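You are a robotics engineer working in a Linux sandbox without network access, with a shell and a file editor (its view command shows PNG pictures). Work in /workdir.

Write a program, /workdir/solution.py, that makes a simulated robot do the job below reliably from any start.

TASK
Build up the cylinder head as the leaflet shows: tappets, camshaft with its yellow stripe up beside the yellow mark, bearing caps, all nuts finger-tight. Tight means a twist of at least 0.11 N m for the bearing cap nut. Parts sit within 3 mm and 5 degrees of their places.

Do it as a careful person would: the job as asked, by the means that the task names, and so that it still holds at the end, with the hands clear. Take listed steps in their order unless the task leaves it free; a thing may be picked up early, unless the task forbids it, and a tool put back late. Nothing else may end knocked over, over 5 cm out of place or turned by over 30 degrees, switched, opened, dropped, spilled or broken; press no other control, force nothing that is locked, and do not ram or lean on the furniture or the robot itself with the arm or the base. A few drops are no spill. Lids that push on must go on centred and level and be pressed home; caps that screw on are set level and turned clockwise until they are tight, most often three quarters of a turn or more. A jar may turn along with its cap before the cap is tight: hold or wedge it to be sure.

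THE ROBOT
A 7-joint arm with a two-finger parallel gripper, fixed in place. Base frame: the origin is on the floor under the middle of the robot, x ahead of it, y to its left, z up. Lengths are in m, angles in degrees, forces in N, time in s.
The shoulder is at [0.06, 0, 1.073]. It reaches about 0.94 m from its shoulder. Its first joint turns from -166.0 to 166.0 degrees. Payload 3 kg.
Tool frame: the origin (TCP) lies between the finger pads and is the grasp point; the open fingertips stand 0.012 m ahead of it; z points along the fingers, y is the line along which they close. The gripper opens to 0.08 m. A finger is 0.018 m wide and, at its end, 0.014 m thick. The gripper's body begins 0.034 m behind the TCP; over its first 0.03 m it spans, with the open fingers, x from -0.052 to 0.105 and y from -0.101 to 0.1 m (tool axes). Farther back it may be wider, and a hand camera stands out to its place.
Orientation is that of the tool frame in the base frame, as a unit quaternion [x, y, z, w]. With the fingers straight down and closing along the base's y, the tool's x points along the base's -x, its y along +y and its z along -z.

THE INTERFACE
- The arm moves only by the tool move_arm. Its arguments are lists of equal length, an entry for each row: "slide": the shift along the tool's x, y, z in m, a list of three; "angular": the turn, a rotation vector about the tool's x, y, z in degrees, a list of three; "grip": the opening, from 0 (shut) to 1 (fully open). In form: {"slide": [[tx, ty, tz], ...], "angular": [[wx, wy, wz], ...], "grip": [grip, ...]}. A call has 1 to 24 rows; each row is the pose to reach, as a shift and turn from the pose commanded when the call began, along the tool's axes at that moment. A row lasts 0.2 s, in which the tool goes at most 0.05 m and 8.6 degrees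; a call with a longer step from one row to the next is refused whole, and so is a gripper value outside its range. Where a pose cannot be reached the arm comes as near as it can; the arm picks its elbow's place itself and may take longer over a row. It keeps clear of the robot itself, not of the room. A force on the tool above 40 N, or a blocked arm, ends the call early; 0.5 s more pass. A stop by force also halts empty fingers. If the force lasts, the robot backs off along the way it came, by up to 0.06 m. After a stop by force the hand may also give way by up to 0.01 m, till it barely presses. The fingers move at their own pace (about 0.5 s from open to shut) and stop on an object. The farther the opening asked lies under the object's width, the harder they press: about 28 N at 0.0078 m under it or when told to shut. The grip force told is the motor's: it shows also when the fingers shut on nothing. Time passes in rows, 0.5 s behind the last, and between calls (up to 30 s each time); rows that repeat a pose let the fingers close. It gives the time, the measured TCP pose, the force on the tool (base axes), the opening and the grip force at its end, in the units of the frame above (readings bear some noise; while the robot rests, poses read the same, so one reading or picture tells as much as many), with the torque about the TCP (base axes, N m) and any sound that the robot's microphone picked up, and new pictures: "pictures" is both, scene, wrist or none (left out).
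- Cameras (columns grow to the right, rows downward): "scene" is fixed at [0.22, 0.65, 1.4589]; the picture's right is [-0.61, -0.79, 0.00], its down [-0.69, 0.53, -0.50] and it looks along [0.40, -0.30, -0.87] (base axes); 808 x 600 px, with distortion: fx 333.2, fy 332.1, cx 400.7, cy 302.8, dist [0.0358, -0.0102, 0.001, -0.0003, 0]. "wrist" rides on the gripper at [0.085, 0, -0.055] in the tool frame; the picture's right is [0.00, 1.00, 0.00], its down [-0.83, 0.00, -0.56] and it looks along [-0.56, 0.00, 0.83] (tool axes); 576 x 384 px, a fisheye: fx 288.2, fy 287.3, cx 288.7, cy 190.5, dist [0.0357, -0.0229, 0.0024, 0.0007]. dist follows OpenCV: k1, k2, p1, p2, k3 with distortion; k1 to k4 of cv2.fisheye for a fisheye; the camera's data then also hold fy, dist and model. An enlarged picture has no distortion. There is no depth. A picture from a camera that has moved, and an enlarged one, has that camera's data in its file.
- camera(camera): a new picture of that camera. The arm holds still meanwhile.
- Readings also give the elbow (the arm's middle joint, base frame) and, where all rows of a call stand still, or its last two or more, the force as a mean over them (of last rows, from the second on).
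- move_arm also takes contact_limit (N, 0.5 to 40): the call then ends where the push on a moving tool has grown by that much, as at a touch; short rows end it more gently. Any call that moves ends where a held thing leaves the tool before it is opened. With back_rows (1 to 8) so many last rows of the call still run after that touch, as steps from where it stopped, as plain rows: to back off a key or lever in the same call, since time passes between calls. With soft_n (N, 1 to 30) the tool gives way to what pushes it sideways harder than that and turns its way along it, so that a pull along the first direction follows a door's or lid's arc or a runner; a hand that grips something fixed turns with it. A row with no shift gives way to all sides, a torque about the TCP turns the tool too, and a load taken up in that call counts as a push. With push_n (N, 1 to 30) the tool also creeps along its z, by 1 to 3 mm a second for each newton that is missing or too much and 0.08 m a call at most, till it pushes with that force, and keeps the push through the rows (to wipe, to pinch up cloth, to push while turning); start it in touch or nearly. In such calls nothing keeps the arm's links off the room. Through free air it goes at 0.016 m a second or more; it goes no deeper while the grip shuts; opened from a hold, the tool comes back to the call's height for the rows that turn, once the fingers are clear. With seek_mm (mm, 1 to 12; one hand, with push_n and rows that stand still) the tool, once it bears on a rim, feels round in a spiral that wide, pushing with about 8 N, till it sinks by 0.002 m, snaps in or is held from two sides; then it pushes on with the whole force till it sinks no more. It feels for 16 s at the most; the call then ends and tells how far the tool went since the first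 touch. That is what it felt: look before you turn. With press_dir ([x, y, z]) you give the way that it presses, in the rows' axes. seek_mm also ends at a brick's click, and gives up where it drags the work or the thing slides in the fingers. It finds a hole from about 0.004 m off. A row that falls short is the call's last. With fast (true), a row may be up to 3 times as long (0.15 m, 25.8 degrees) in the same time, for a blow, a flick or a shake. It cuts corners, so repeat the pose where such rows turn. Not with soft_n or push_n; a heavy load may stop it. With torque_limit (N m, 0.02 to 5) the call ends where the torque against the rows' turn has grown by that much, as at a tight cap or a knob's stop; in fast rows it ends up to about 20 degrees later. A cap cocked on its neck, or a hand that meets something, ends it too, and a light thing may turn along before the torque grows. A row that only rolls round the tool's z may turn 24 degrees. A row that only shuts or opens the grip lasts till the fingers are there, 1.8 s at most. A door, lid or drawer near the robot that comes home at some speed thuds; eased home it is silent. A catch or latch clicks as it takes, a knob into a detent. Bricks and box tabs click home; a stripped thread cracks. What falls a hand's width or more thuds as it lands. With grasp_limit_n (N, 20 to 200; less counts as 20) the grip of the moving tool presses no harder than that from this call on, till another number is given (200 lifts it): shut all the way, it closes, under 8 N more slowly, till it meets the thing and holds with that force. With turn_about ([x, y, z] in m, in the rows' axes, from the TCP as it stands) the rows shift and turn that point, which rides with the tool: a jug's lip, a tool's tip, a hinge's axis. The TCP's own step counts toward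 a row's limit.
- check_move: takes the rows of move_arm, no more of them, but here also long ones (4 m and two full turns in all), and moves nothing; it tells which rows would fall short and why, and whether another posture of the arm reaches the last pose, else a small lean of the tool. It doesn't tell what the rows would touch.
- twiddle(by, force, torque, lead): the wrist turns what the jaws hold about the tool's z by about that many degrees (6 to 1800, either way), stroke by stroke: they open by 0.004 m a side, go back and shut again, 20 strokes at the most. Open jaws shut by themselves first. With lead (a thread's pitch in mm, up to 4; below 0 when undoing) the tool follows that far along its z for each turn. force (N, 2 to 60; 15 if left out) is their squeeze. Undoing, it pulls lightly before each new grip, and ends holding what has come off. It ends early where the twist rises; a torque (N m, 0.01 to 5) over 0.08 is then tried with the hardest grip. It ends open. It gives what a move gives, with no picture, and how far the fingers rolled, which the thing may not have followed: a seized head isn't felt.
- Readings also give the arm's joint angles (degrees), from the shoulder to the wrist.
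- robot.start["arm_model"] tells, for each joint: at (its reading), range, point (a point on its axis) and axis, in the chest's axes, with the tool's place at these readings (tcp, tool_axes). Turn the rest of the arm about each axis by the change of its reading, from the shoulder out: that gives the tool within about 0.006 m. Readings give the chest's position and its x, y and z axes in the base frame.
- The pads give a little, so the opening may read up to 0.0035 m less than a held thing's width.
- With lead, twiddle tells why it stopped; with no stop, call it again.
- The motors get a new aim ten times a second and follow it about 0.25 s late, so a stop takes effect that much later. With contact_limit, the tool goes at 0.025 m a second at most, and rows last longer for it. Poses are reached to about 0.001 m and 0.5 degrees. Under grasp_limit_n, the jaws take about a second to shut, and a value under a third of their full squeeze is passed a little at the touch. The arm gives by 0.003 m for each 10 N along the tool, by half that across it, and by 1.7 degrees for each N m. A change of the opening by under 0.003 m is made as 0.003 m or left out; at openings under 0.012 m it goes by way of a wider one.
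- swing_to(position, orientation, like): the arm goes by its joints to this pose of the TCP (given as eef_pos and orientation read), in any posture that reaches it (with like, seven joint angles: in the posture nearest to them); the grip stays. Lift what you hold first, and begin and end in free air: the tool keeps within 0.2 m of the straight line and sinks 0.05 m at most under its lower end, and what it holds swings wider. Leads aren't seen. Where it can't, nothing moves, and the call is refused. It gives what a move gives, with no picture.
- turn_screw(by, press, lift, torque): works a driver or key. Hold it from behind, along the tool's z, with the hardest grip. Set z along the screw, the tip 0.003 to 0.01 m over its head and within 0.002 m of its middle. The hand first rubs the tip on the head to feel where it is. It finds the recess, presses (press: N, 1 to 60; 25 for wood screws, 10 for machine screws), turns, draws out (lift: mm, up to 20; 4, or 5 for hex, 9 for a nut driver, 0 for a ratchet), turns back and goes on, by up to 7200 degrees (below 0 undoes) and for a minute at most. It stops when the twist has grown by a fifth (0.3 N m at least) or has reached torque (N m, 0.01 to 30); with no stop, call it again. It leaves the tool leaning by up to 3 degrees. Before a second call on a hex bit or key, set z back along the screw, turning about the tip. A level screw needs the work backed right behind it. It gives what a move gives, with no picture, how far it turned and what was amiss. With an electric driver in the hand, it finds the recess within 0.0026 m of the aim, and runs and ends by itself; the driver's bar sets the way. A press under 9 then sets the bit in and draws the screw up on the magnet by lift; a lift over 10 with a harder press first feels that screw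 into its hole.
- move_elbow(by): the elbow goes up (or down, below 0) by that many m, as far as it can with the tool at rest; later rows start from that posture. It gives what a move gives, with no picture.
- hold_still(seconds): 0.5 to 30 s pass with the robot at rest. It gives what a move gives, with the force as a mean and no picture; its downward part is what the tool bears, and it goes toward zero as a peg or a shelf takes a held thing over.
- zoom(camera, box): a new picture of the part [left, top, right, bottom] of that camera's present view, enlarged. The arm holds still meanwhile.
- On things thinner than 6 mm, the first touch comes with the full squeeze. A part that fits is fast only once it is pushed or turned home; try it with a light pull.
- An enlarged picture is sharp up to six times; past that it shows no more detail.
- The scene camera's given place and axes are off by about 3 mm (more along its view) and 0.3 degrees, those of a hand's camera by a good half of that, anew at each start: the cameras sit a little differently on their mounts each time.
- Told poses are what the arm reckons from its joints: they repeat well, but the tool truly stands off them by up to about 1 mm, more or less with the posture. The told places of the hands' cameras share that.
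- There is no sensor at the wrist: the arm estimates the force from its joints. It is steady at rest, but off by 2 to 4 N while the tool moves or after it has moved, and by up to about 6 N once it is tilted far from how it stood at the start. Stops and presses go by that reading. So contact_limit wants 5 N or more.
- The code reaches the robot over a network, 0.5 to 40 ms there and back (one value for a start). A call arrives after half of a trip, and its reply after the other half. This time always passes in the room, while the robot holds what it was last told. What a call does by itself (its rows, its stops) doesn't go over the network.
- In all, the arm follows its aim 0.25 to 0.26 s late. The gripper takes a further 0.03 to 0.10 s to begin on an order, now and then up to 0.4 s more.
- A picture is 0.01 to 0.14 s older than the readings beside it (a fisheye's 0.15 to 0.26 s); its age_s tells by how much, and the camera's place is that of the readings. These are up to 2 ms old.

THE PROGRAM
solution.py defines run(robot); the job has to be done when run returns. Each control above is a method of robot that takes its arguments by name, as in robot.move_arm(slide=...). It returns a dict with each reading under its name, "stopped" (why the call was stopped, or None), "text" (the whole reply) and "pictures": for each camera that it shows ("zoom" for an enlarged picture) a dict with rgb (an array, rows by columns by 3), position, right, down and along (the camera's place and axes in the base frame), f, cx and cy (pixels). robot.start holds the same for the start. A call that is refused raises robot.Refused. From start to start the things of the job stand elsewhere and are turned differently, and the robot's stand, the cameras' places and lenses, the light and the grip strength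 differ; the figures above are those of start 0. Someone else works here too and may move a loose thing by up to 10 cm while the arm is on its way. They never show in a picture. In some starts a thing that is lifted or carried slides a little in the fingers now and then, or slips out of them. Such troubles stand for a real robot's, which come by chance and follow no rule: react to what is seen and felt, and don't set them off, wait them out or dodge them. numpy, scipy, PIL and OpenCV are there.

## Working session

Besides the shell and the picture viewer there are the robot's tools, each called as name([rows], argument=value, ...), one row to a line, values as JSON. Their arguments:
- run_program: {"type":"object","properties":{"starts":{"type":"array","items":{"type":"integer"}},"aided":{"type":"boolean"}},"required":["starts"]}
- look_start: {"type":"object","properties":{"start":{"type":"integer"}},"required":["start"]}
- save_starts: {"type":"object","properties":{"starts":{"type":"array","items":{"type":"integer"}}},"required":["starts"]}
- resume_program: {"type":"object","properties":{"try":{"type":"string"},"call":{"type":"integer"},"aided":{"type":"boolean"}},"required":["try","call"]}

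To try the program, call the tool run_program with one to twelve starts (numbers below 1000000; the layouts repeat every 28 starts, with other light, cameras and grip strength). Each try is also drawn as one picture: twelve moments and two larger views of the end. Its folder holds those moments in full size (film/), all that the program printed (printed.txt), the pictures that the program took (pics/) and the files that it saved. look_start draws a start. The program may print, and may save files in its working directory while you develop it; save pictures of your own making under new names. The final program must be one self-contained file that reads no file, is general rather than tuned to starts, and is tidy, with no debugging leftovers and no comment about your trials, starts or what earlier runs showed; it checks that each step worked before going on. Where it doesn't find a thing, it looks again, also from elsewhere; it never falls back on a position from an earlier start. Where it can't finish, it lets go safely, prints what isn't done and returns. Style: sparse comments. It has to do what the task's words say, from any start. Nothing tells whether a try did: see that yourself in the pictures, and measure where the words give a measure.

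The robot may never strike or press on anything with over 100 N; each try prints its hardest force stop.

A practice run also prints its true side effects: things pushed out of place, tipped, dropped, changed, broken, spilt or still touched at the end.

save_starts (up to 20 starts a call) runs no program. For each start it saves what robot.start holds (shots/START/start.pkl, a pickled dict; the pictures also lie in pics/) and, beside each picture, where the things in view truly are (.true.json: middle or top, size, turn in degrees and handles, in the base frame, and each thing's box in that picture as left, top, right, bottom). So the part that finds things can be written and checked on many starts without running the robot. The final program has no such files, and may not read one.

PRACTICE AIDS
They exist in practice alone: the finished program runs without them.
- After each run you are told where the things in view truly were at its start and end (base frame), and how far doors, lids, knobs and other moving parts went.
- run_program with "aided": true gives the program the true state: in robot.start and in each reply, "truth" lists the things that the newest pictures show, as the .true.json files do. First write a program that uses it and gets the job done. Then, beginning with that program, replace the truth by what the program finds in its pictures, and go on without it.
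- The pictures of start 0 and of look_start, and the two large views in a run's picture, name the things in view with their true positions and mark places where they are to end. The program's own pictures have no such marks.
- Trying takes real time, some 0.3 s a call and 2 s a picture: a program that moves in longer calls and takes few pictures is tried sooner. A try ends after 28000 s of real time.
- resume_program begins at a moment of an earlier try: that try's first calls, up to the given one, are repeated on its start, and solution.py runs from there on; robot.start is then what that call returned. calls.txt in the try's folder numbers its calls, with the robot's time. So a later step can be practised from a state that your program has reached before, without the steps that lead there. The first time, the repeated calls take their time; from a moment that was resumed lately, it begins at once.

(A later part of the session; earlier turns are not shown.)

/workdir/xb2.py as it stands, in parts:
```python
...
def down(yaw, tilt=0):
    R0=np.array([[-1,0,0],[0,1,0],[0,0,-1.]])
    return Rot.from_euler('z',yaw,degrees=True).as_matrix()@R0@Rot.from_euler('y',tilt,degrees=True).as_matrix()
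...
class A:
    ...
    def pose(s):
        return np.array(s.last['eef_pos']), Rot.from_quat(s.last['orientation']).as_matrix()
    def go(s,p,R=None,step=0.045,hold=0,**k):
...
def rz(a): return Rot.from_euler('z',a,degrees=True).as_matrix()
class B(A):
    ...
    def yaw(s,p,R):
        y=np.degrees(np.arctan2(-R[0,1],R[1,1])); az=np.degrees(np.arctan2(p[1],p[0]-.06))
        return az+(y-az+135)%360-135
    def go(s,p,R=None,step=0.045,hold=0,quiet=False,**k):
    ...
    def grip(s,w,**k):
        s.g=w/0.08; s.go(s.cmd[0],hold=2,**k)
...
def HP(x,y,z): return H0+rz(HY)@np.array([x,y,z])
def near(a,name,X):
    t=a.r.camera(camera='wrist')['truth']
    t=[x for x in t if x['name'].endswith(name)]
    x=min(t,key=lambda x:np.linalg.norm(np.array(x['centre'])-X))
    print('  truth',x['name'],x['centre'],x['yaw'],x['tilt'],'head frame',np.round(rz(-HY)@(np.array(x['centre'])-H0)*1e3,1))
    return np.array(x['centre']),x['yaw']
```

```bash
cd /workdir; ls; cat xb2.py; cat lib.py; ls runs; cat solution.py | tail -60
```

```text
ba.py
ba2.py
fit0.pkl
grid.py
lib.py
meas.py
meas2.py
mont.py
pics
runs
shots
solution.py
st_.py
start0
v
xb2.py
xbase.py
import numpy as np, pickle, cv2
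from scipy.spatial.transform import Rotation as Rot
def axes(p): return np.array([p['right'],p['down'],p['along']],float)
def proj(p,X):
    X=np.asarray(X,float); c=(X.reshape(-1,3)-np.array(p['position']))@axes(p).T
    x=c[:,:2]/c[:,2:]
    m=p.get('model')
    if m=='fisheye':
        r=np.linalg.norm(c[:,:2],axis=1)+1e-12; t=np.arctan2(r,c[:,2]); k=p['dist']
        td=t*(1+k[0]*t**2+k[1]*t**4+k[2]*t**6+k[3]*t**8); x=c[:,:2]*(td/r)[:,None]
    elif m=='radial':
        k=p['dist']; r2=(x**2).sum(1); rad=1+k[0]*r2+k[1]*r2**2+k[4]*r2**3
        x=x*rad[:,None]
    return (x*[p['f'],p.get('fy',p['f'])]+[p['cx'],p['cy']]).reshape(X.shape[:-1]+(2,))
def down(yaw, tilt=0):
    R0=np.array([[-1,0,0],[0,1,0],[0,0,-1.]])
    return Rot.from_euler('z',yaw,degrees=True).as_matrix()@R0@Rot.from_euler('y',tilt,degrees=True).as_matrix()
CP=np.array([0.085,0,-0.055]); CA=np.array([-0.5635,0,0.826])
class A:
    def __init__(s,robot):
        s.r=robot; s.last=robot.start; s.g=1.0; s.n=0
        s.w=robot.start['pictures']['wrist'] if 'wrist' in robot.start['pictures'] else None
        if s.w is None: s.w=robot.camera(camera='wrist')['pictures']['wrist']
        p,R=s.pose(); s.cp=R.T@(s.w['position']-p); s.cR=axes(s.w)@R
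    def pose(s):
        return np.array(s.last['eef_pos']), Rot.from_quat(s.last['orientation']).as_matrix()
    def go(s,p,R=None,step=0.045,hold=0,**k):
        p0,R0=s.pose()
        if R is None: R=R0
        d=R0.T@(np.array(p)-p0); w=Rot.from_matrix(R0.T@R).as_rotvec(degrees=True)
        n=int(max(1,np.ceil(np.linalg.norm(d)/step),np.ceil(np.linalg.norm(w)/8)))
        n=min(n,24-hold)
        f=np.r_[np.arange(1,n+1)/n,np.ones(hold)]
        s.last=s.r.move_arm(slide=[list(map(float,d*a)) for a in f],angular=[list(map(float,w*a)) for a in f],grip=[s.g]*len(f),**k)
        s.show()
    def show(s):
        l=s.last
        print(l['time_s'],l['eef_pos'],l['orientation'],'F',l['wrist_force'],'M',l['moment'],'w',l['width'],l['gripper_force'],l['stopped'],[x for x in l['text'].split('\n') if x.split(':')[0] not in ('time_s','eef_pos','orientation','wrist_force','moment','width','gripper_force','joint angles','elbow','chest position','chest axes',"joints allow a turn about the tool's z of")])
    def aim(s,X,dist,yaw,tilt):
        R=down(yaw,tilt); s.go(np.array(X)-R@(CP+CA*dist),R,hold=2)
    def zat(s,name,X,half):
        p,R=s.pose(); w=dict(s.w); w['position']=p+R@s.cp; w['right'],w['down'],w['along']=s.cR@R.T
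        c=proj(w,X); h=w['f']*half/np.linalg.norm(np.array(X)-w['position'])
        s.zoom(name,[int(max(0,c[0]-h)),int(max(0,c[1]-h)),int(min(575,c[0]+h)),int(min(383,c[1]+h))])
    def zoom(s,name,box,cam='wrist'):
        r=s.r.zoom(camera=cam,box=box)
        p=r['pictures']['zoom']
        print(name,box,p['f'],p['rgb'].shape)
        r['tool']=s.pose()
        pickle.dump(r,open(name+'.pkl','wb'))
        cv2.imwrite(name+'.png',p['rgb'][:,:,::-1])
    def cam(s,name,cam='wrist'):
        r=s.r.camera(camera=cam)
        r['tool']=s.pose()
        pickle.dump(r,open(name+'.pkl','wb'))
        cv2.imwrite(name+'.png',r['pictures'][cam]['rgb'][:,:,::-1])
def rz(a): return Rot.from_euler('z',a,degrees=True).as_matrix()
class B(A):
    def __init__(s,robot):
        A.__init__(s,robot); s.cmd=s.pose(); s.g=min(1,robot.start['width']/0.08)
    def yaw(s,p,R):
        y=np.degrees(np.arctan2(-R[0,1],R[1,1])); az=np.degrees(np.arctan2(p[1],p[0]-.06))
        return az+(y-az+135)%360-135
    def go(s,p,R=None,step=0.045,hold=0,quiet=False,**k):
        p0,R0=s.cmd; p=np.array(p,float)
        if R is None: R=R0
        y0,y1=s.yaw(p0,R0),s.yaw(p,R)
        Q0=rz(-y0)@R0; w=Rot.from_matrix(Q0.T@rz(-y1)@R).as_rotvec()
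        n=int(max(1,np.ceil(np.linalg.norm(p-p0)/step),np.ceil((abs(y1-y0)+np.degrees(np.linalg.norm(w)))/8)))
        f=np.r_[np.arange(1,n+1)/n,np.ones(hold)]
        poses=[(p0+(p-p0)*a,rz(y0+(y1-y0)*a)@Q0@Rot.from_rotvec(w*a).as_matrix()) for a in f]
        for i in range(0,len(poses),20):
            ch=poses[i:i+20]; p0,R0=s.cmd
            s.last=s.r.move_arm(slide=[(R0.T@(q-p0)).tolist() for q,_ in ch],angular=[Rot.from_matrix(R0.T@Q).as_rotvec(degrees=True).tolist() for _,Q in ch],grip=[s.g]*len(ch),**k)
            s.cmd=ch[-1]
            if s.last['stopped'] or 'out of reach' in s.last['text'] or 'push_n' in k or 'soft_n' in k:
                s.cmd=s.pose(); break
        if not quiet: s.show()
    def fine(s,p,R=None):
        s.go(p,R,hold=1)
        for i in range(3):
            e=np.array(p)-s.pose()[0]
            if np.linalg.norm(e[:2])<0.00025: break
            s.go(s.cmd[0]+e*0.8,hold=1)
    def grip(s,w,**k):
        s.g=w/0.08; s.go(s.cmd[0],hold=2,**k)
    def attool(s,v):
        p,R=s.pose(); return p+R@np.array(v)
    def szoom(s,name,X,half):
        w=s.r.camera(camera='scene')['pictures']['scene'] if not hasattr(s,'sc') else s.sc
        s.sc=w; c=proj(w,X); h=w['f']*half/np.linalg.norm(np.array(X)-w['position'])
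        s.zoom(name,[int(max(0,c[0]-h)),int(max(0,c[1]-h)),int(min(807,c[0]+h)),int(min(599,c[1]+h))],'scene')
HY=-45.16; H0=np.array([0.5178,0.5181,0.8245])
def HP(x,y,z): return H0+rz(HY)@np.array([x,y,z])
def near(a,name,X):
    t=a.r.camera(camera='wrist')['truth']
    t=[x for x in t if x['name'].endswith(name)]
    x=min(t,key=lambda x:np.linalg.norm(np.array(x['centre'])-X))
    print('  truth',x['name'],x['centre'],x['yaw'],x['tilt'],'head frame',np.round(rz(-HY)@(np.array(x['centre'])-H0)*1e3,1))
    return np.array(x['centre']),x['yaw']
import numpy as np, pickle, cv2, json
from scipy.spatial.transform import Rotation as Rot
def load(f):
    r=pickle.load(open(f,'rb'))
    return list(r['pictures'].values())[0], r
def axes(p): return np.array([p['right'],p['down'],p['along']],float)
def proj(p,X):
    X=np.asarray(X,float); c=(X.reshape(-1,3)-np.array(p['position']))@axes(p).T
    x=c[:,:2]/c[:,2:]
    m=p.get('model')
    if m=='fisheye':
        r=np.linalg.norm(c[:,:2],axis=1)+1e-12; t=np.arctan2(r,c[:,2]); k=p['dist']
        td=t*(1+k[0]*t**2+k[1]*t**4+k[2]*t**6+k[3]*t**8); x=c[:,:2]*(td/r)[:,None]
    elif m=='radial':
        k=p['dist']; r2=(x**2).sum(1); rad=1+k[0]*r2+k[1]*r2**2+k[4]*r2**3
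        x=np.stack([x[:,0]*rad+2*k[2]*x[:,0]*x[:,1]+k[3]*(r2+2*x[:,0]**2),x[:,1]*rad+k[2]*(r2+2*x[:,1]**2)+2*k[3]*x[:,0]*x[:,1]],1)
    return (x*[p['f'],p.get('fy',p['f'])]+[p['cx'],p['cy']]).reshape(X.shape[:-1]+(2,))
def ray(p,uv):
    uv=np.asarray(uv,float).reshape(-1,2); K=np.array([[p['f'],0,p['cx']],[0,p.get('fy',p['f']),p['cy']],[0,0,1]])
    m=p.get('model')
    if m=='fisheye': x=cv2.fisheye.undistortPoints(uv[None],K,np.array(p['dist'],float))[0]
    elif m=='radial': x=cv2.undistortPoints(uv[None],K,np.array(p['dist'],float)).reshape(-1,2)
    else: x=(uv-[p['cx'],p['cy']])/p['f']
    d=np.c_[x,np.ones(len(x))]@axes(p); return d/np.linalg.norm(d,axis=1)[:,None]
def hit(p,uv,z):
    d=ray(p,uv); o=np.array(p['position']); return o+d*((z-o[2])/d[:,2])[:,None]
def tri(obs):
    A=np.zeros((3,3));b=np.zeros(3)
    for p,uv in obs:
        d=ray(p,uv)[0];M=np.eye(3)-np.outer(d,d);A+=M;b+=M@np.array(p['position'])
    X=np.linalg.solve(A,b); return X,[np.round(proj(p,X)-uv,1) for p,uv in obs]
002_start1
004_start0
005_start0
006_start0
007_start0
008_start0
009_start0
010_start0
011_start0
012_start0
            ch=poses[i:i+20]; p0,R0=s.cmd
            s.last=s.r.move_arm(slide=[(R0.T@(q-p0)).tolist() for q,_ in ch],angular=[Rot.from_matrix(R0.T@Q).as_rotvec(degrees=True).tolist() for _,Q in ch],grip=[s.g]*len(ch),**k)
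            s.cmd=ch[-1]
            if s.last['stopped'] or 'out of reach' in s.last['text'] or 'push_n' in k or 'soft_n' in k:
                s.cmd=s.pose(); break
        if not quiet: s.show()
    def fine(s,p,R=None):
        s.go(p,R,hold=1)
        for i in range(3):
            e=np.array(p)-s.pose()[0]
            if np.linalg.norm(e[:2])<0.00025: break
            s.go(s.cmd[0]+e*0.8,hold=1)
    def grip(s,w,**k):
        s.g=w/0.08; s.go(s.cmd[0],hold=2,**k)
    def attool(s,v):
        p,R=s.pose(); return p+R@np.array(v)
    def szoom(s,name,X,half):
        w=s.r.camera(camera='scene')['pictures']['scene'] if not hasattr(s,'sc') else s.sc
        s.sc=w; c=proj(w,X); h=w['f']*half/np.linalg.norm(np.array(X)-w['position'])
        s.zoom(name,[int(max(0,c[0]-h)),int(max(0,c[1]-h)),int(min(807,c[0]+h)),int(min(599,c[1]+h))],'scene')
HY=-45.16; H0=np.array([0.5178,0.5181,0.8245])
def HP(x,y,z): return H0+rz(HY)@np.array([x,y,z])
def near(a,name,X):
    t=a.r.camera(camera='wrist')['truth']
    t=[x for x in t if x['name'].endswith(name)]
    x=min(t,key=lambda x:np.linalg.norm(np.array(x['centre'])-X))
    print('  truth',x['name'],x['centre'],x['yaw'],x['tilt'],'head frame',np.round(rz(-HY)@(np.array(x['centre'])-H0)*1e3,1))
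    return np.array(x['centre']),x['yaw']
def tw(a,**k):
    a.last=a.r.twiddle(**k); a.cmd=a.pose(); a.g=a.last['width']/0.08; print(k); a.show(); print(a.last['joint angles'])
    return near(a,'nut',HP(0,-.024,.06))
def roll(a,deg,dz,hold=1,per=24,**k):
    n=int(np.ceil(abs(deg)/per)); f=np.r_[np.arange(1,n+1)/n,np.ones(hold)]
    a.last=a.r.move_arm(slide=[[0,0,dz*x] for x in f],angular=[[0,0,deg*x] for x in f],grip=[a.g]*len(f),**k)
    p,R=a.cmd; a.cmd=(p+R[:,2]*dz,R@rz(deg))
    if a.last['stopped']: a.cmd=a.pose()
    l=a.last; print(l['time_s'],deg,l['eef_pos'],'yaw',round(a.yaw(*a.pose()),1),'F',l['wrist_force'],'M',l['moment'],'w',l['width'],l['gripper_force'],l['stopped'])
def run(robot):
    a=B(robot)
    N,ny=near(a,'nut',HP(0,-.024,.06))
    for s in range(3):
        a.grip(0.023)
        y=(ny+30-150)%60+150
        a.go(HP(0,-.024,0)+[0,0,N[2]-H0[2]+0.010],down(y),hold=1)
        a.grip(0)
        for i in range(4):
            roll(a,-(-60),0.00125/6)
            if a.last['width']>0.0131: break
        N,ny=near(a,'nut',HP(0,-.024,.06))
        if a.last['width']>0.0131 or N[2]<0.8745: break
    a.grip(0.023)
    y=(ny+30-150)%60+150
    a.go(HP(0,-.024,0)+[0,0,N[2]-H0[2]+0.010],down(y),hold=1)
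    a.grip(0)
    k=0
    for i in range(50):
        roll(a,4,0,hold=1)
        if a.last['width']>0.0128 or i%8==0: near(a,'nut',HP(0,-.024,.06))
        k+=a.last['width']>0.0128
        if k>7: break
```

```bash
cd /workdir; cat ba.py; cat meas.py; cat grid.py; tail -30 runs/012_start0/calls.txt; tail -30 runs/012_start0/printed.txt | cut -c1-250
```

```text
from lib import *
from scipy.ndimage import map_coordinates, gaussian_filter1d
from scipy.optimize import least_squares
def corr(p,he):
    q=dict(p); A=axes(p); U,_,V=np.linalg.svd(A); A=U@V
    q['position']=np.array(p['position'])+he[:3]@A
    q['right'],q['down'],q['along']=Rot.from_rotvec(he[3:]).as_matrix().T@A
    return q
def edges(p,P,N,span,sign=1):
    g=p['rgb'].astype(np.float32).mean(2)
    s=np.linspace(-span,span,41)
    uv=proj(p,P[:,None]+N[:,None]*s[None,:,None])
    ok=(uv.min((1,2))>2)&(uv[...,0].max(1)<g.shape[1]-3)&(uv[...,1].max(1)<g.shape[0]-3)
    pr=map_coordinates(g,[uv[...,1],uv[...,0]],order=1)
    gr=gaussian_filter1d(pr,1.0,axis=1,order=1)*sign
    k=gr[:,1:-1].argmax(1)+1; i=np.arange(len(k))
    a,b,c=gr[i,k-1],gr[i,k],gr[i,k+1]
    off=np.clip((a-c)/(2*(a-2*b+c)-1e-9),-.5,.5)
    t=s[k]+off*(s[1]-s[0])
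    ok&=(b>0.3)&(k>1)&(k<39)
    return proj(p,P+N*t[:,None]),ok,b
def circles(m):
    p,b,rl,rs,hx1,hx2,hy,rh=m
    c=[(-p-b,0,rl),(-p+b,0,rs),(-b,0,rl),(b,0,rs),(p-b,0,rl),(p+b,0,rs)]
    c+=[(x,y,rh) for x in (-hx1,-hx2,hx2,hx1) for y in (-hy,hy)]
    return np.array(c)
A=np.linspace(0,2*np.pi,40,endpoint=False); E=np.c_[np.cos(A),np.sin(A),0*A]
def pts(h,m):
    c=circles(m); R=Rot.from_euler('z',h[3]).as_matrix()
    P=(np.c_[c[:,:2],0*c[:,0]][:,None]+c[:,2,None,None]*E).reshape(-1,3)@R.T+h[:3]
    return P,np.tile(E,(len(c),1))@R.T
def fit(views,h,m,freehe=True,freem=True,spans=(.005,.003,.0015,.001,.001)):
    he=np.zeros(6)
    for span in spans:
        P,N=pts(h,m); obs=[]
        for p in views:
            q=corr(p,he); uv,ok,b=edges(q,P,N,span); 
            T=np.cross([0,0,1],N); t=proj(q,P+T*1e-4)-proj(q,P); n=np.c_[-t[:,1],t[:,0]]; n/=np.linalg.norm(n,axis=1)[:,None]
            sc=np.linalg.norm(P-q['position'],axis=1)/p['f']*1000
            obs.append((uv[ok],n[ok],ok,sc[ok]))
        def res(x,parts=False):
            P,N=pts(x[:4],x[10:]); r=[]
            for p,(uv,n,ok,sc) in zip(views,obs):
                r.append(((proj(corr(p,x[4:10]),P[ok])-uv)*n).sum(1)*sc)
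            if parts: return r
            return np.concatenate(r+[x[4:7]/(0.002 if freehe else 1e-7)*0.1,x[7:10]/(0.003 if freehe else 1e-7)*0.1,(x[10:]-m)*(1 if freem else 1e6)])
        s=least_squares(res,np.r_[h,he,m],loss='cauchy',f_scale=span*100,x_scale=1e-3)
        h,he,m=s.x[:4],s.x[4:10],s.x[10:]
    print('h',np.round(h[:3]*1e3,2),np.degrees(h[3]).round(3),'he',np.round(he[:3]*1e3,2),np.degrees(he[3:]).round(3),'m',np.round(m*1e3,2),[ (len(r),round(float(np.median(abs(r))),3)) for r in res(s.x,True)])
    return h,he,m
if __name__=='__main__':
    d='runs/005_start0/'
    views=[load(d+n+'.pkl')[0] for n in ['top0','top1','top2','front','end','endw']]+[load('runs/004_start0/'+n+'.pkl')[0] for n in ['x_a1','x_c1','x_c3']]
    h=np.array([0.5173,0.5173,0.828,-np.pi/4]); m=np.array([98,28,16.7,14.2,144,49.5,45.5,5.5])/1e3
    h,he,m=fit(views,h,m)
    fit(views,h,m,False)
    pickle.dump((h,he,m),open('fit0.pkl','wb'))
from lib import *
from scipy.ndimage import map_coordinates
from scipy.optimize import least_squares
d='runs/005_start0/'
H=np.array([0.5173,0.5173,0.833]); u=np.array([1,-1,0])/2**.5; v=np.array([1,1,0])/2**.5
def ortho(p,O,u,v,hx,hy,res):
    xs=np.arange(-hx,hx,res); ys=np.arange(hy,-hy,-res)
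    X=O+xs[None,:,None]*u+ys[:,None,None]*v
    uv=proj(p,X).astype(np.float32)
    return cv2.remap(p['rgb'],uv[...,0],uv[...,1],cv2.INTER_LINEAR)[:,:,::-1].copy()
def gridl(im,hx,hy,res,st=0.01):
    for x in np.arange(-round(hx/st),round(hx/st)+1)*st:
        c=int(round((x+hx)/res)); cv2.line(im,(c,0),(c,8),(0,255,0),1); cv2.putText(im,f'{x*1000:.0f}',(c-10,20),0,0.35,(0,255,0),1)
    return im
if __name__=='__main__':
    ims=[]
    for n in ['top0','top1','top2']:
        p,_=load(d+n+'.pkl'); ims.append(ortho(p,H,u,v,0.16,0.07,0.0002))
    im=ims[0].copy(); im[:,560:]=ims[1][:,560:]; im[:,1060:]=ims[2][:,1060:]
    C=np.array([0.39,0.424,0.769]); cu=np.array([np.cos(np.radians(-55)),np.sin(np.radians(-55)),0]); cv=np.cross([0,0,1],cu)
    ims=[]
    for n in ['cam0','cam1','cam2']:
        p,_=load(d+n+'.pkl'); ims.append(ortho(p,C,cu,cv,0.17,0.03,0.0002))
    im2=ims[0].copy(); im2[:,570:]=ims[1][:,570:]; im2[:,1130:]=ims[2][:,1130:]
    im=cv2.copyMakeBorder(gridl(im,.16,.07,.0002),0,0,50,50,0)
    cv2.imwrite('v/a.png',np.vstack([im,gridl(im2,.17,.03,.0002)]))
import sys,cv2,numpy as np
# grid.py out cols size flip files...
out,cols,size,flip=sys.argv[1],int(sys.argv[2]),int(sys.argv[3]),int(sys.argv[4])
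ims=[]
for f in sys.argv[5:]:
    im=cv2.imread(f)
    if flip: im=im[::-1,::-1].copy()
    k=size/max(im.shape[:2]); 
    if abs(k-1)>1e-3: im=cv2.resize(im,None,fx=k,fy=k,interpolation=cv2.INTER_AREA if k<1 else cv2.INTER_CUBIC)
    cv2.putText(im,f.split('/')[-1][:-4],(3,14),0,0.5,(0,255,255),1)
    ims.append(im)
H=max(i.shape[0] for i in ims);W=max(i.shape[1] for i in ims)
ims=[cv2.copyMakeBorder(i,0,H-i.shape[0],0,W-i.shape[1],0) for i in ims]
while len(ims)%cols: ims.append(np.zeros_like(ims[0]))
cv2.imwrite(out,np.vstack([np.hstack(ims[i:i+cols]) for i in range(0,len(ims),cols)]))
232 315.6 s move_arm
233 315.6 s camera
234 316.5 s move_arm
235 317.4 s move_arm
236 318.3 s move_arm
237 319.2 s move_arm
238 320.1 s move_arm
239 321.1 s move_arm
240 322.0 s move_arm
241 322.9 s move_arm
242 322.9 s camera
243 323.8 s move_arm
244 324.7 s move_arm
245 325.6 s move_arm
246 326.5 s move_arm
247 327.4 s move_arm
248 328.4 s move_arm
249 329.3 s move_arm
250 330.2 s move_arm
251 330.2 s camera
252 331.1 s move_arm
253 332.0 s move_arm
254 332.9 s move_arm
255 333.8 s move_arm
256 334.7 s move_arm
257 335.6 s move_arm
258 336.6 s move_arm
259 337.5 s move_arm
260 337.5 s camera
261 338.4 s move_arm
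315.6 4 [0.5014, 0.5017, 0.8845] yaw 63.8 F [-1.5, 1.4, -0.4] M [-0.21, -0.16, 0.13] w 0.0125 27.9 None
  truth bearing cap nut [0.501, 0.501, 0.874] 94.0 0 head frame [  0.3 -24.   49.5]
316.5 4 [0.5014, 0.5017, 0.8844] yaw 60.1 F [-1.9, 0.4, 1.0] M [-0.16, -0.18, 0.1] w 0.0125 28.3 None
317.4 4 [0.5014, 0.5017, 0.8844] yaw 56.1 F [-0.4, 0.2, 1.1] M [-0.15, 0.02, 0.13] w 0.0125 28.4 None
318.3 4 [0.5015, 0.5017, 0.8844] yaw 52.1 F [-0.9, 0.7, 1.1] M [-0.2, -0.06, 0.12] w 0.0125 27.9 None
319.2 4 [0.5015, 0.5017, 0.8844] yaw 48.2 F [-2.0, 1.1, 1.0] M [-0.18, -0.09, 0.13] w 0.0125 28.6 None
320.1 4 [0.5015, 0.5016, 0.8844] yaw 44.2 F [-1.4, 1.0, -0.5] M [-0.16, 0.04, 0.1] w 0.0125 28.0 None
321.1 4 [0.5015, 0.5016, 0.8844] yaw 40.1 F [-0.4, 1.3, -0.3] M [-0.12, 0.11, 0.13] w 0.0125 27.9 None
322.0 4 [0.5015, 0.5016, 0.8844] yaw 36.2 F [0.2, 1.0, 0.4] M [-0.08, 0.2, 0.11] w 0.0125 28.0 None
322.9 4 [0.5013, 0.5015, 0.8843] yaw 32.0 F [-1.1, -1.0, 1.2] M [-0.12, 0.05, 0.08] w 0.0125 28.3 None
  truth bearing cap nut [0.501, 0.501, 0.874] 62.0 0 head frame [  0.3 -24.   49.5]
323.8 4 [0.5013, 0.5015, 0.8843] yaw 27.9 F [1.0, -0.8, -0.2] M [-0.23, 0.05, 0.07] w 0.0125 28.1 None
324.7 4 [0.5013, 0.5015, 0.8843] yaw 24.1 F [0.8, -0.9, -0.7] M [-0.19, 0.03, 0.08] w 0.0125 27.5 None
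325.6 4 [0.5013, 0.5014, 0.8843] yaw 20.0 F [0.6, -0.5, -0.1] M [-0.3, 0.03, 0.04] w 0.0125 27.9 None
326.5 4 [0.5013, 0.5014, 0.8843] yaw 16.0 F [1.8, -0.9, 0.1] M [-0.19, 0.17, 0.02] w 0.0125 28.0 None
327.4 4 [0.5013, 0.5014, 0.8843] yaw 12.0 F [0.9, -0.2, -0.6] M [-0.26, 0.05, 0.08] w 0.0125 28.0 None
328.4 4 [0.5013, 0.5014, 0.8842] yaw 8.1 F [2.0, -1.1, -1.1] M [-0.19, 0.1, 0.11] w 0.0125 28.0 None
329.3 4 [0.5013, 0.5013, 0.8842] yaw 4.2 F [1.0, -1.4, -1.3] M [-0.15, -0.06, 0.08] w 0.0125 27.9 None
330.2 4 [0.5013, 0.5013, 0.8842] yaw 0.1 F [0.0, -1.0, 0.4] M [-0.2, -0.14, 0.05] w 0.0125 27.7 None
  truth bearing cap nut [0.501, 0.501, 0.874] 30.0 0 head frame [  0.3 -24.   49.5]
331.1 4 [0.5013, 0.5013, 0.8842] yaw -4.1 F [0.6, -1.3, 0.8] M [-0.08, -0.12, 0.07] w 0.0125 28.3 None
332.0 4 [0.5013, 0.5012, 0.8842] yaw -7.9 F [2.7, 0.7, -0.9] M [-0.21, 0.07, 0.06] w 0.0125 28.1 None
332.9 4 [0.5013, 0.5012, 0.8842] yaw -12.0 F [1.5, -0.8, 0.1] M [-0.02, 0.04, 0.06] w 0.0125 27.5 None
333.8 4 [0.5013, 0.5012, 0.8842] yaw -16.0 F [3.3, -0.4, -0.5] M [-0.15, 0.07, 0.1] w 0.0125 28.4 None
334.7 4 [0.5013, 0.5011, 0.8841] yaw -19.9 F [3.0, -0.7, -0.7] M [-0.13, 0.12, 0.03] w 0.0125 27.6 None
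335.6 4 [0.5013, 0.5011, 0.8841] yaw -23.9 F [2.8, -0.8, 0.4] M [-0.14, 0.11, 0.01] w 0.0125 27.9 None
336.6 4 [0.5013, 0.5011, 0.8841] yaw -27.9 F [2.4, -1.9, -0.6] M [-0.07, -0.02, 0.03] w 0.0125 27.7 None
337.5 4 [0.5012, 0.5011, 0.8841] yaw -31.9 F [2.2, 0.2, 0.6] M [-0.23, -0.01, 0.03] w 0.0125 27.7 None
  truth bearing cap nut [0.501, 0.501, 0.874] -2.0 0 head frame [  0.3 -24.   49.5]
338.4 4 [0.5012, 0.501, 0.8841] yaw -36.1 F [1.9, -0.1, 0.3] M [-0.13, -0.02, 0.08] w 0.0125 27.9 None
```

```bash
cd /workdir; ls runs/012_start0 | head -30; cp xb2.py solution.py; cat >> solution.py <<'E'
def roll(a,deg,dz,hold=1,per=24,**k):
    n=int(np.ceil(abs(deg)/per)); f=np.r_[np.arange(1,n+1)/n,np.ones(hold)]
    a.last=a.r.move_arm(slide=[[0,0,dz*x] for x in f],angular=[[0,0,deg*x] for x in f],grip=[a.g]*len(f),**k)
    p,R=a.cmd; a.cmd=(p+R[:,2]*dz,R@rz(deg))
    if a.last['stopped']: a.cmd=a.pose()
    l=a.last; print(l['time_s'],deg,l['eef_pos'],'yaw',round(a.yaw(*a.pose()),1),'F',l['wrist_force'],'M',l['moment'],'w',l['width'],l['gripper_force'],l['stopped'])
def run(robot):
    a=B(robot)
    N,ny=near(a,'nut',HP(0,-.024,.06))
    k=0
    for s in range(4):
        a.grip(0.023)
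        y=(ny+30-150)%60+150
        a.go(HP(0,-.024,0)+[0,0,0.0595],down(y),hold=1,quiet=True)
        a.grip(0)
        for i in range(24):
            roll(a,10,0,hold=1)
            if a.last['width']>0.0128 or i%8==0: N,ny=near(a,'nut',HP(0,-.024,.06))
            k+=a.last['width']>0.0128
            if k>8: break
        N,ny=near(a,'nut',HP(0,-.024,.06))
        if k>8: break
    a.grip(0.023)
    a.go(a.cmd[0]+[0,0,.05])
E
```

```text
calls.txt
film
film.png
pics
printed.txt
solution.py
```

resume_program(try="012_start0", call=261, aided=true)

```text
start 0: the program ran to its end; ended at 364 s after 33 calls; force stops 0; side effects: none; picture: runs/013_start0/film.png
truly, at the start (base frame, m): large silver tappet middle [0.213, 0.701, 0.757], turned -28.0 degrees; small black tappet middle [0.277, 0.666, 0.757], turned -28.0 degrees; large silver tappet middle [0.309, 0.726, 0.757], turned -28.0 degrees; small black tappet middle [0.246, 0.76, 0.757], turned -28.0 degrees; large silver tappet middle [0.278, 0.82, 0.757], turned -28.0 degrees; small black tappet middle [0.341, 0.786, 0.757], turned -28.0 degrees; camshaft middle [0.39, 0.424, 0.769], turned -55.0 degrees; bearing cap middle [0.747, 0.356, 0.754], turned -31.0 degrees; bearing cap middle [0.792, 0.327, 0.754], turned -36.0 degrees; bearing cap middle [0.838, 0.298, 0.754], turned -32.0 degrees; bearing cap nut middle [0.704, 0.289, 0.749], turned -33.0 degrees; bearing cap nut middle [0.677, 0.247, 0.749], turned -24.0 degrees; bearing cap nut middle [0.749, 0.26, 0.749], turned -16.0 degrees; bearing cap nut middle [0.722, 0.218, 0.749], turned -7.0 degrees; bearing cap nut middle [0.795, 0.231, 0.749], turned 1.0 degrees; bearing cap nut middle [0.767, 0.189, 0.749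], turned 10.0 degrees
truly, at the end (base frame, m): large silver tappet middle [0.427, 0.609, 0.82], turned 156.0 degrees; small black tappet middle [0.467, 0.568, 0.82], turned 36.0 degrees; large silver tappet middle [0.497, 0.538, 0.82], turned -144.0 degrees; small black tappet middle [0.538, 0.497, 0.82], turned 35.0 degrees; large silver tappet middle [0.278, 0.82, 0.757], turned -28.0 degrees; small black tappet middle [0.341, 0.786, 0.757], turned -28.0 degrees; camshaft middle [0.507, 0.528, 0.848], turned -45.0 degrees; bearing cap middle [0.518, 0.517, 0.859], turned -45.0 degrees; bearing cap middle [0.792, 0.327, 0.754], turned -36.0 degrees; bearing cap middle [0.838, 0.298, 0.754], turned -32.0 degrees; bearing cap nut middle [0.704, 0.289, 0.749], turned -33.0 degrees; bearing cap nut middle [0.501, 0.501, 0.874], turned -43.0 degrees; bearing cap nut middle [0.749, 0.26, 0.749], turned -16.0 degrees; bearing cap nut middle [0.722, 0.218, 0.749], turned -7.0 degrees; bearing cap nut middle [0.795, 0.231, 0.749], turned 1.0 degrees; camshaft rest middle [0.399, 0.412, 0.754], turned -55.0 degrees
[  0.3 -24.   49.5]
350.7 10 [0.5006, 0.5012, 0.8846] yaw 184.1 F [0.8, -1.6, -0.2] M [-0.16, 0.02, 0.16] w 0.0125 28.3 None
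351.6 10 [0.5006, 0.5013, 0.8845] yaw 174.2 F [1.0, -1.2, -0.2] M [-0.02, -0.02, 0.22] w 0.0125 28.3 None
352.5 10 [0.5003, 0.5014, 0.8845] yaw 164.6 F [-0.9, 0.1, -0.4] M [-0.08, -0.05, 0.29] w 0.0128 28.1 None
353.4 10 [0.5002, 0.5016, 0.8845] yaw 154.3 F [-1.5, 1.6, 0.2] M [-0.16, 0.04, 0.1] w 0.0134 28.3 None
  truth bearing cap nut [0.501, 0.501, 0.874] -42.0 0 head frame [  0.3 -24.   49.5]
354.4 10 [0.5007, 0.5015, 0.8845] yaw 144.3 F [-0.2, 1.3, 0.5] M [-0.01, 0.0, 0.15] w 0.0141 27.7 None
  truth bearing cap nut [0.501, 0.501, 0.874] -42.0 0 head frame [  0.3 -24.   49.5]
355.3 10 [0.5009, 0.5014, 0.8845] yaw 134.3 F [-1.3, 0.8, 0.7] M [-0.29, -0.04, 0.15] w 0.0141 27.9 None
  truth bearing cap nut [0.501, 0.501, 0.874] -42.0 0 head frame [  0.3 -24.   49.5]
356.2 10 [0.5006, 0.5021, 0.8846] yaw 123.9 F [-1.1, 1.5, -0.7] M [-0.07, -0.15, 0.03] w 0.0136 27.8 None
  truth bearing cap nut [0.501, 0.501, 0.874] -42.0 0 head frame [  0.3 -24.   49.5]
357.1 10 [0.5006, 0.5024, 0.8846] yaw 114.0 F [0.3, 1.9, -0.4] M [-0.04, 0.07, 0.0] w 0.013 27.3 None
  truth bearing cap nut [0.501, 0.501, 0.874] -42.0 0 head frame [  0.3 -24.   49.5]
358.1 10 [0.5011, 0.5016, 0.8846] yaw 104.4 F [-1.5, -0.5, 0.4] M [-0.19, -0.17, 0.37] w 0.0128 27.9 None
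359.0 10 [0.501, 0.5024, 0.8846] yaw 94.5 F [1.0, 2.9, -0.6] M [-0.16, -0.15, 0.42] w 0.0134 27.9 None
  truth bearing cap nut [0.501, 0.501, 0.874] -43.0 0 head frame [  0.3 -24.   49.5]
359.9 10 [0.5009, 0.5013, 0.8846] yaw 84.1 F [1.7, -0.6, 0.0] M [-0.25, -0.04, 0.28] w 0.0141 28.5 None
  truth bearing cap nut [0.501, 0.501, 0.874] -43.0 0 head frame [  0.3 -24.   49.5]
360.8 10 [0.501, 0.5017, 0.8846] yaw 74.3 F [2.1, 0.4, -0.1] M [-0.2, 0.03, 0.21] w 0.0141 28.1 None
  truth bearing cap nut [0.501, 0.501, 0.874] -43.0 0 head frame [  0.3 -24.   49.5]
361.7 10 [0.5011, 0.5018, 0.8846] yaw 64.2 F [4.3, 2.3, -0.9] M [-0.13, 0.11, 0.08] w 0.0139 27.6 None
  truth bearing cap nut [0.501, 0.501, 0.874] -43.0 0 head frame [  0.3 -24.   49.5]
  truth bearing cap nut [0.501, 0.501, 0.874] -43.0 0 head frame [  0.3 -24.   49.5]
363.3 [0.5012, 0.5018, 0.8846] [-0.531, 0.848, 0.0, 0.002] F [-0.3, 0.8, -0.9] M [-0.17, 0.04, 0.13] w 0.0227 0.0 None ['mean force: [-0.15, 0.88, -0.95]']
364.2 [0.5002, 0.5012, 0.934] [-0.531, 0.848, -0.001, 0.0] F [-0.8, 0.5, 0.2] M [-0.19, 0.24, 0.15] w 0.0227 0.0 None []
```

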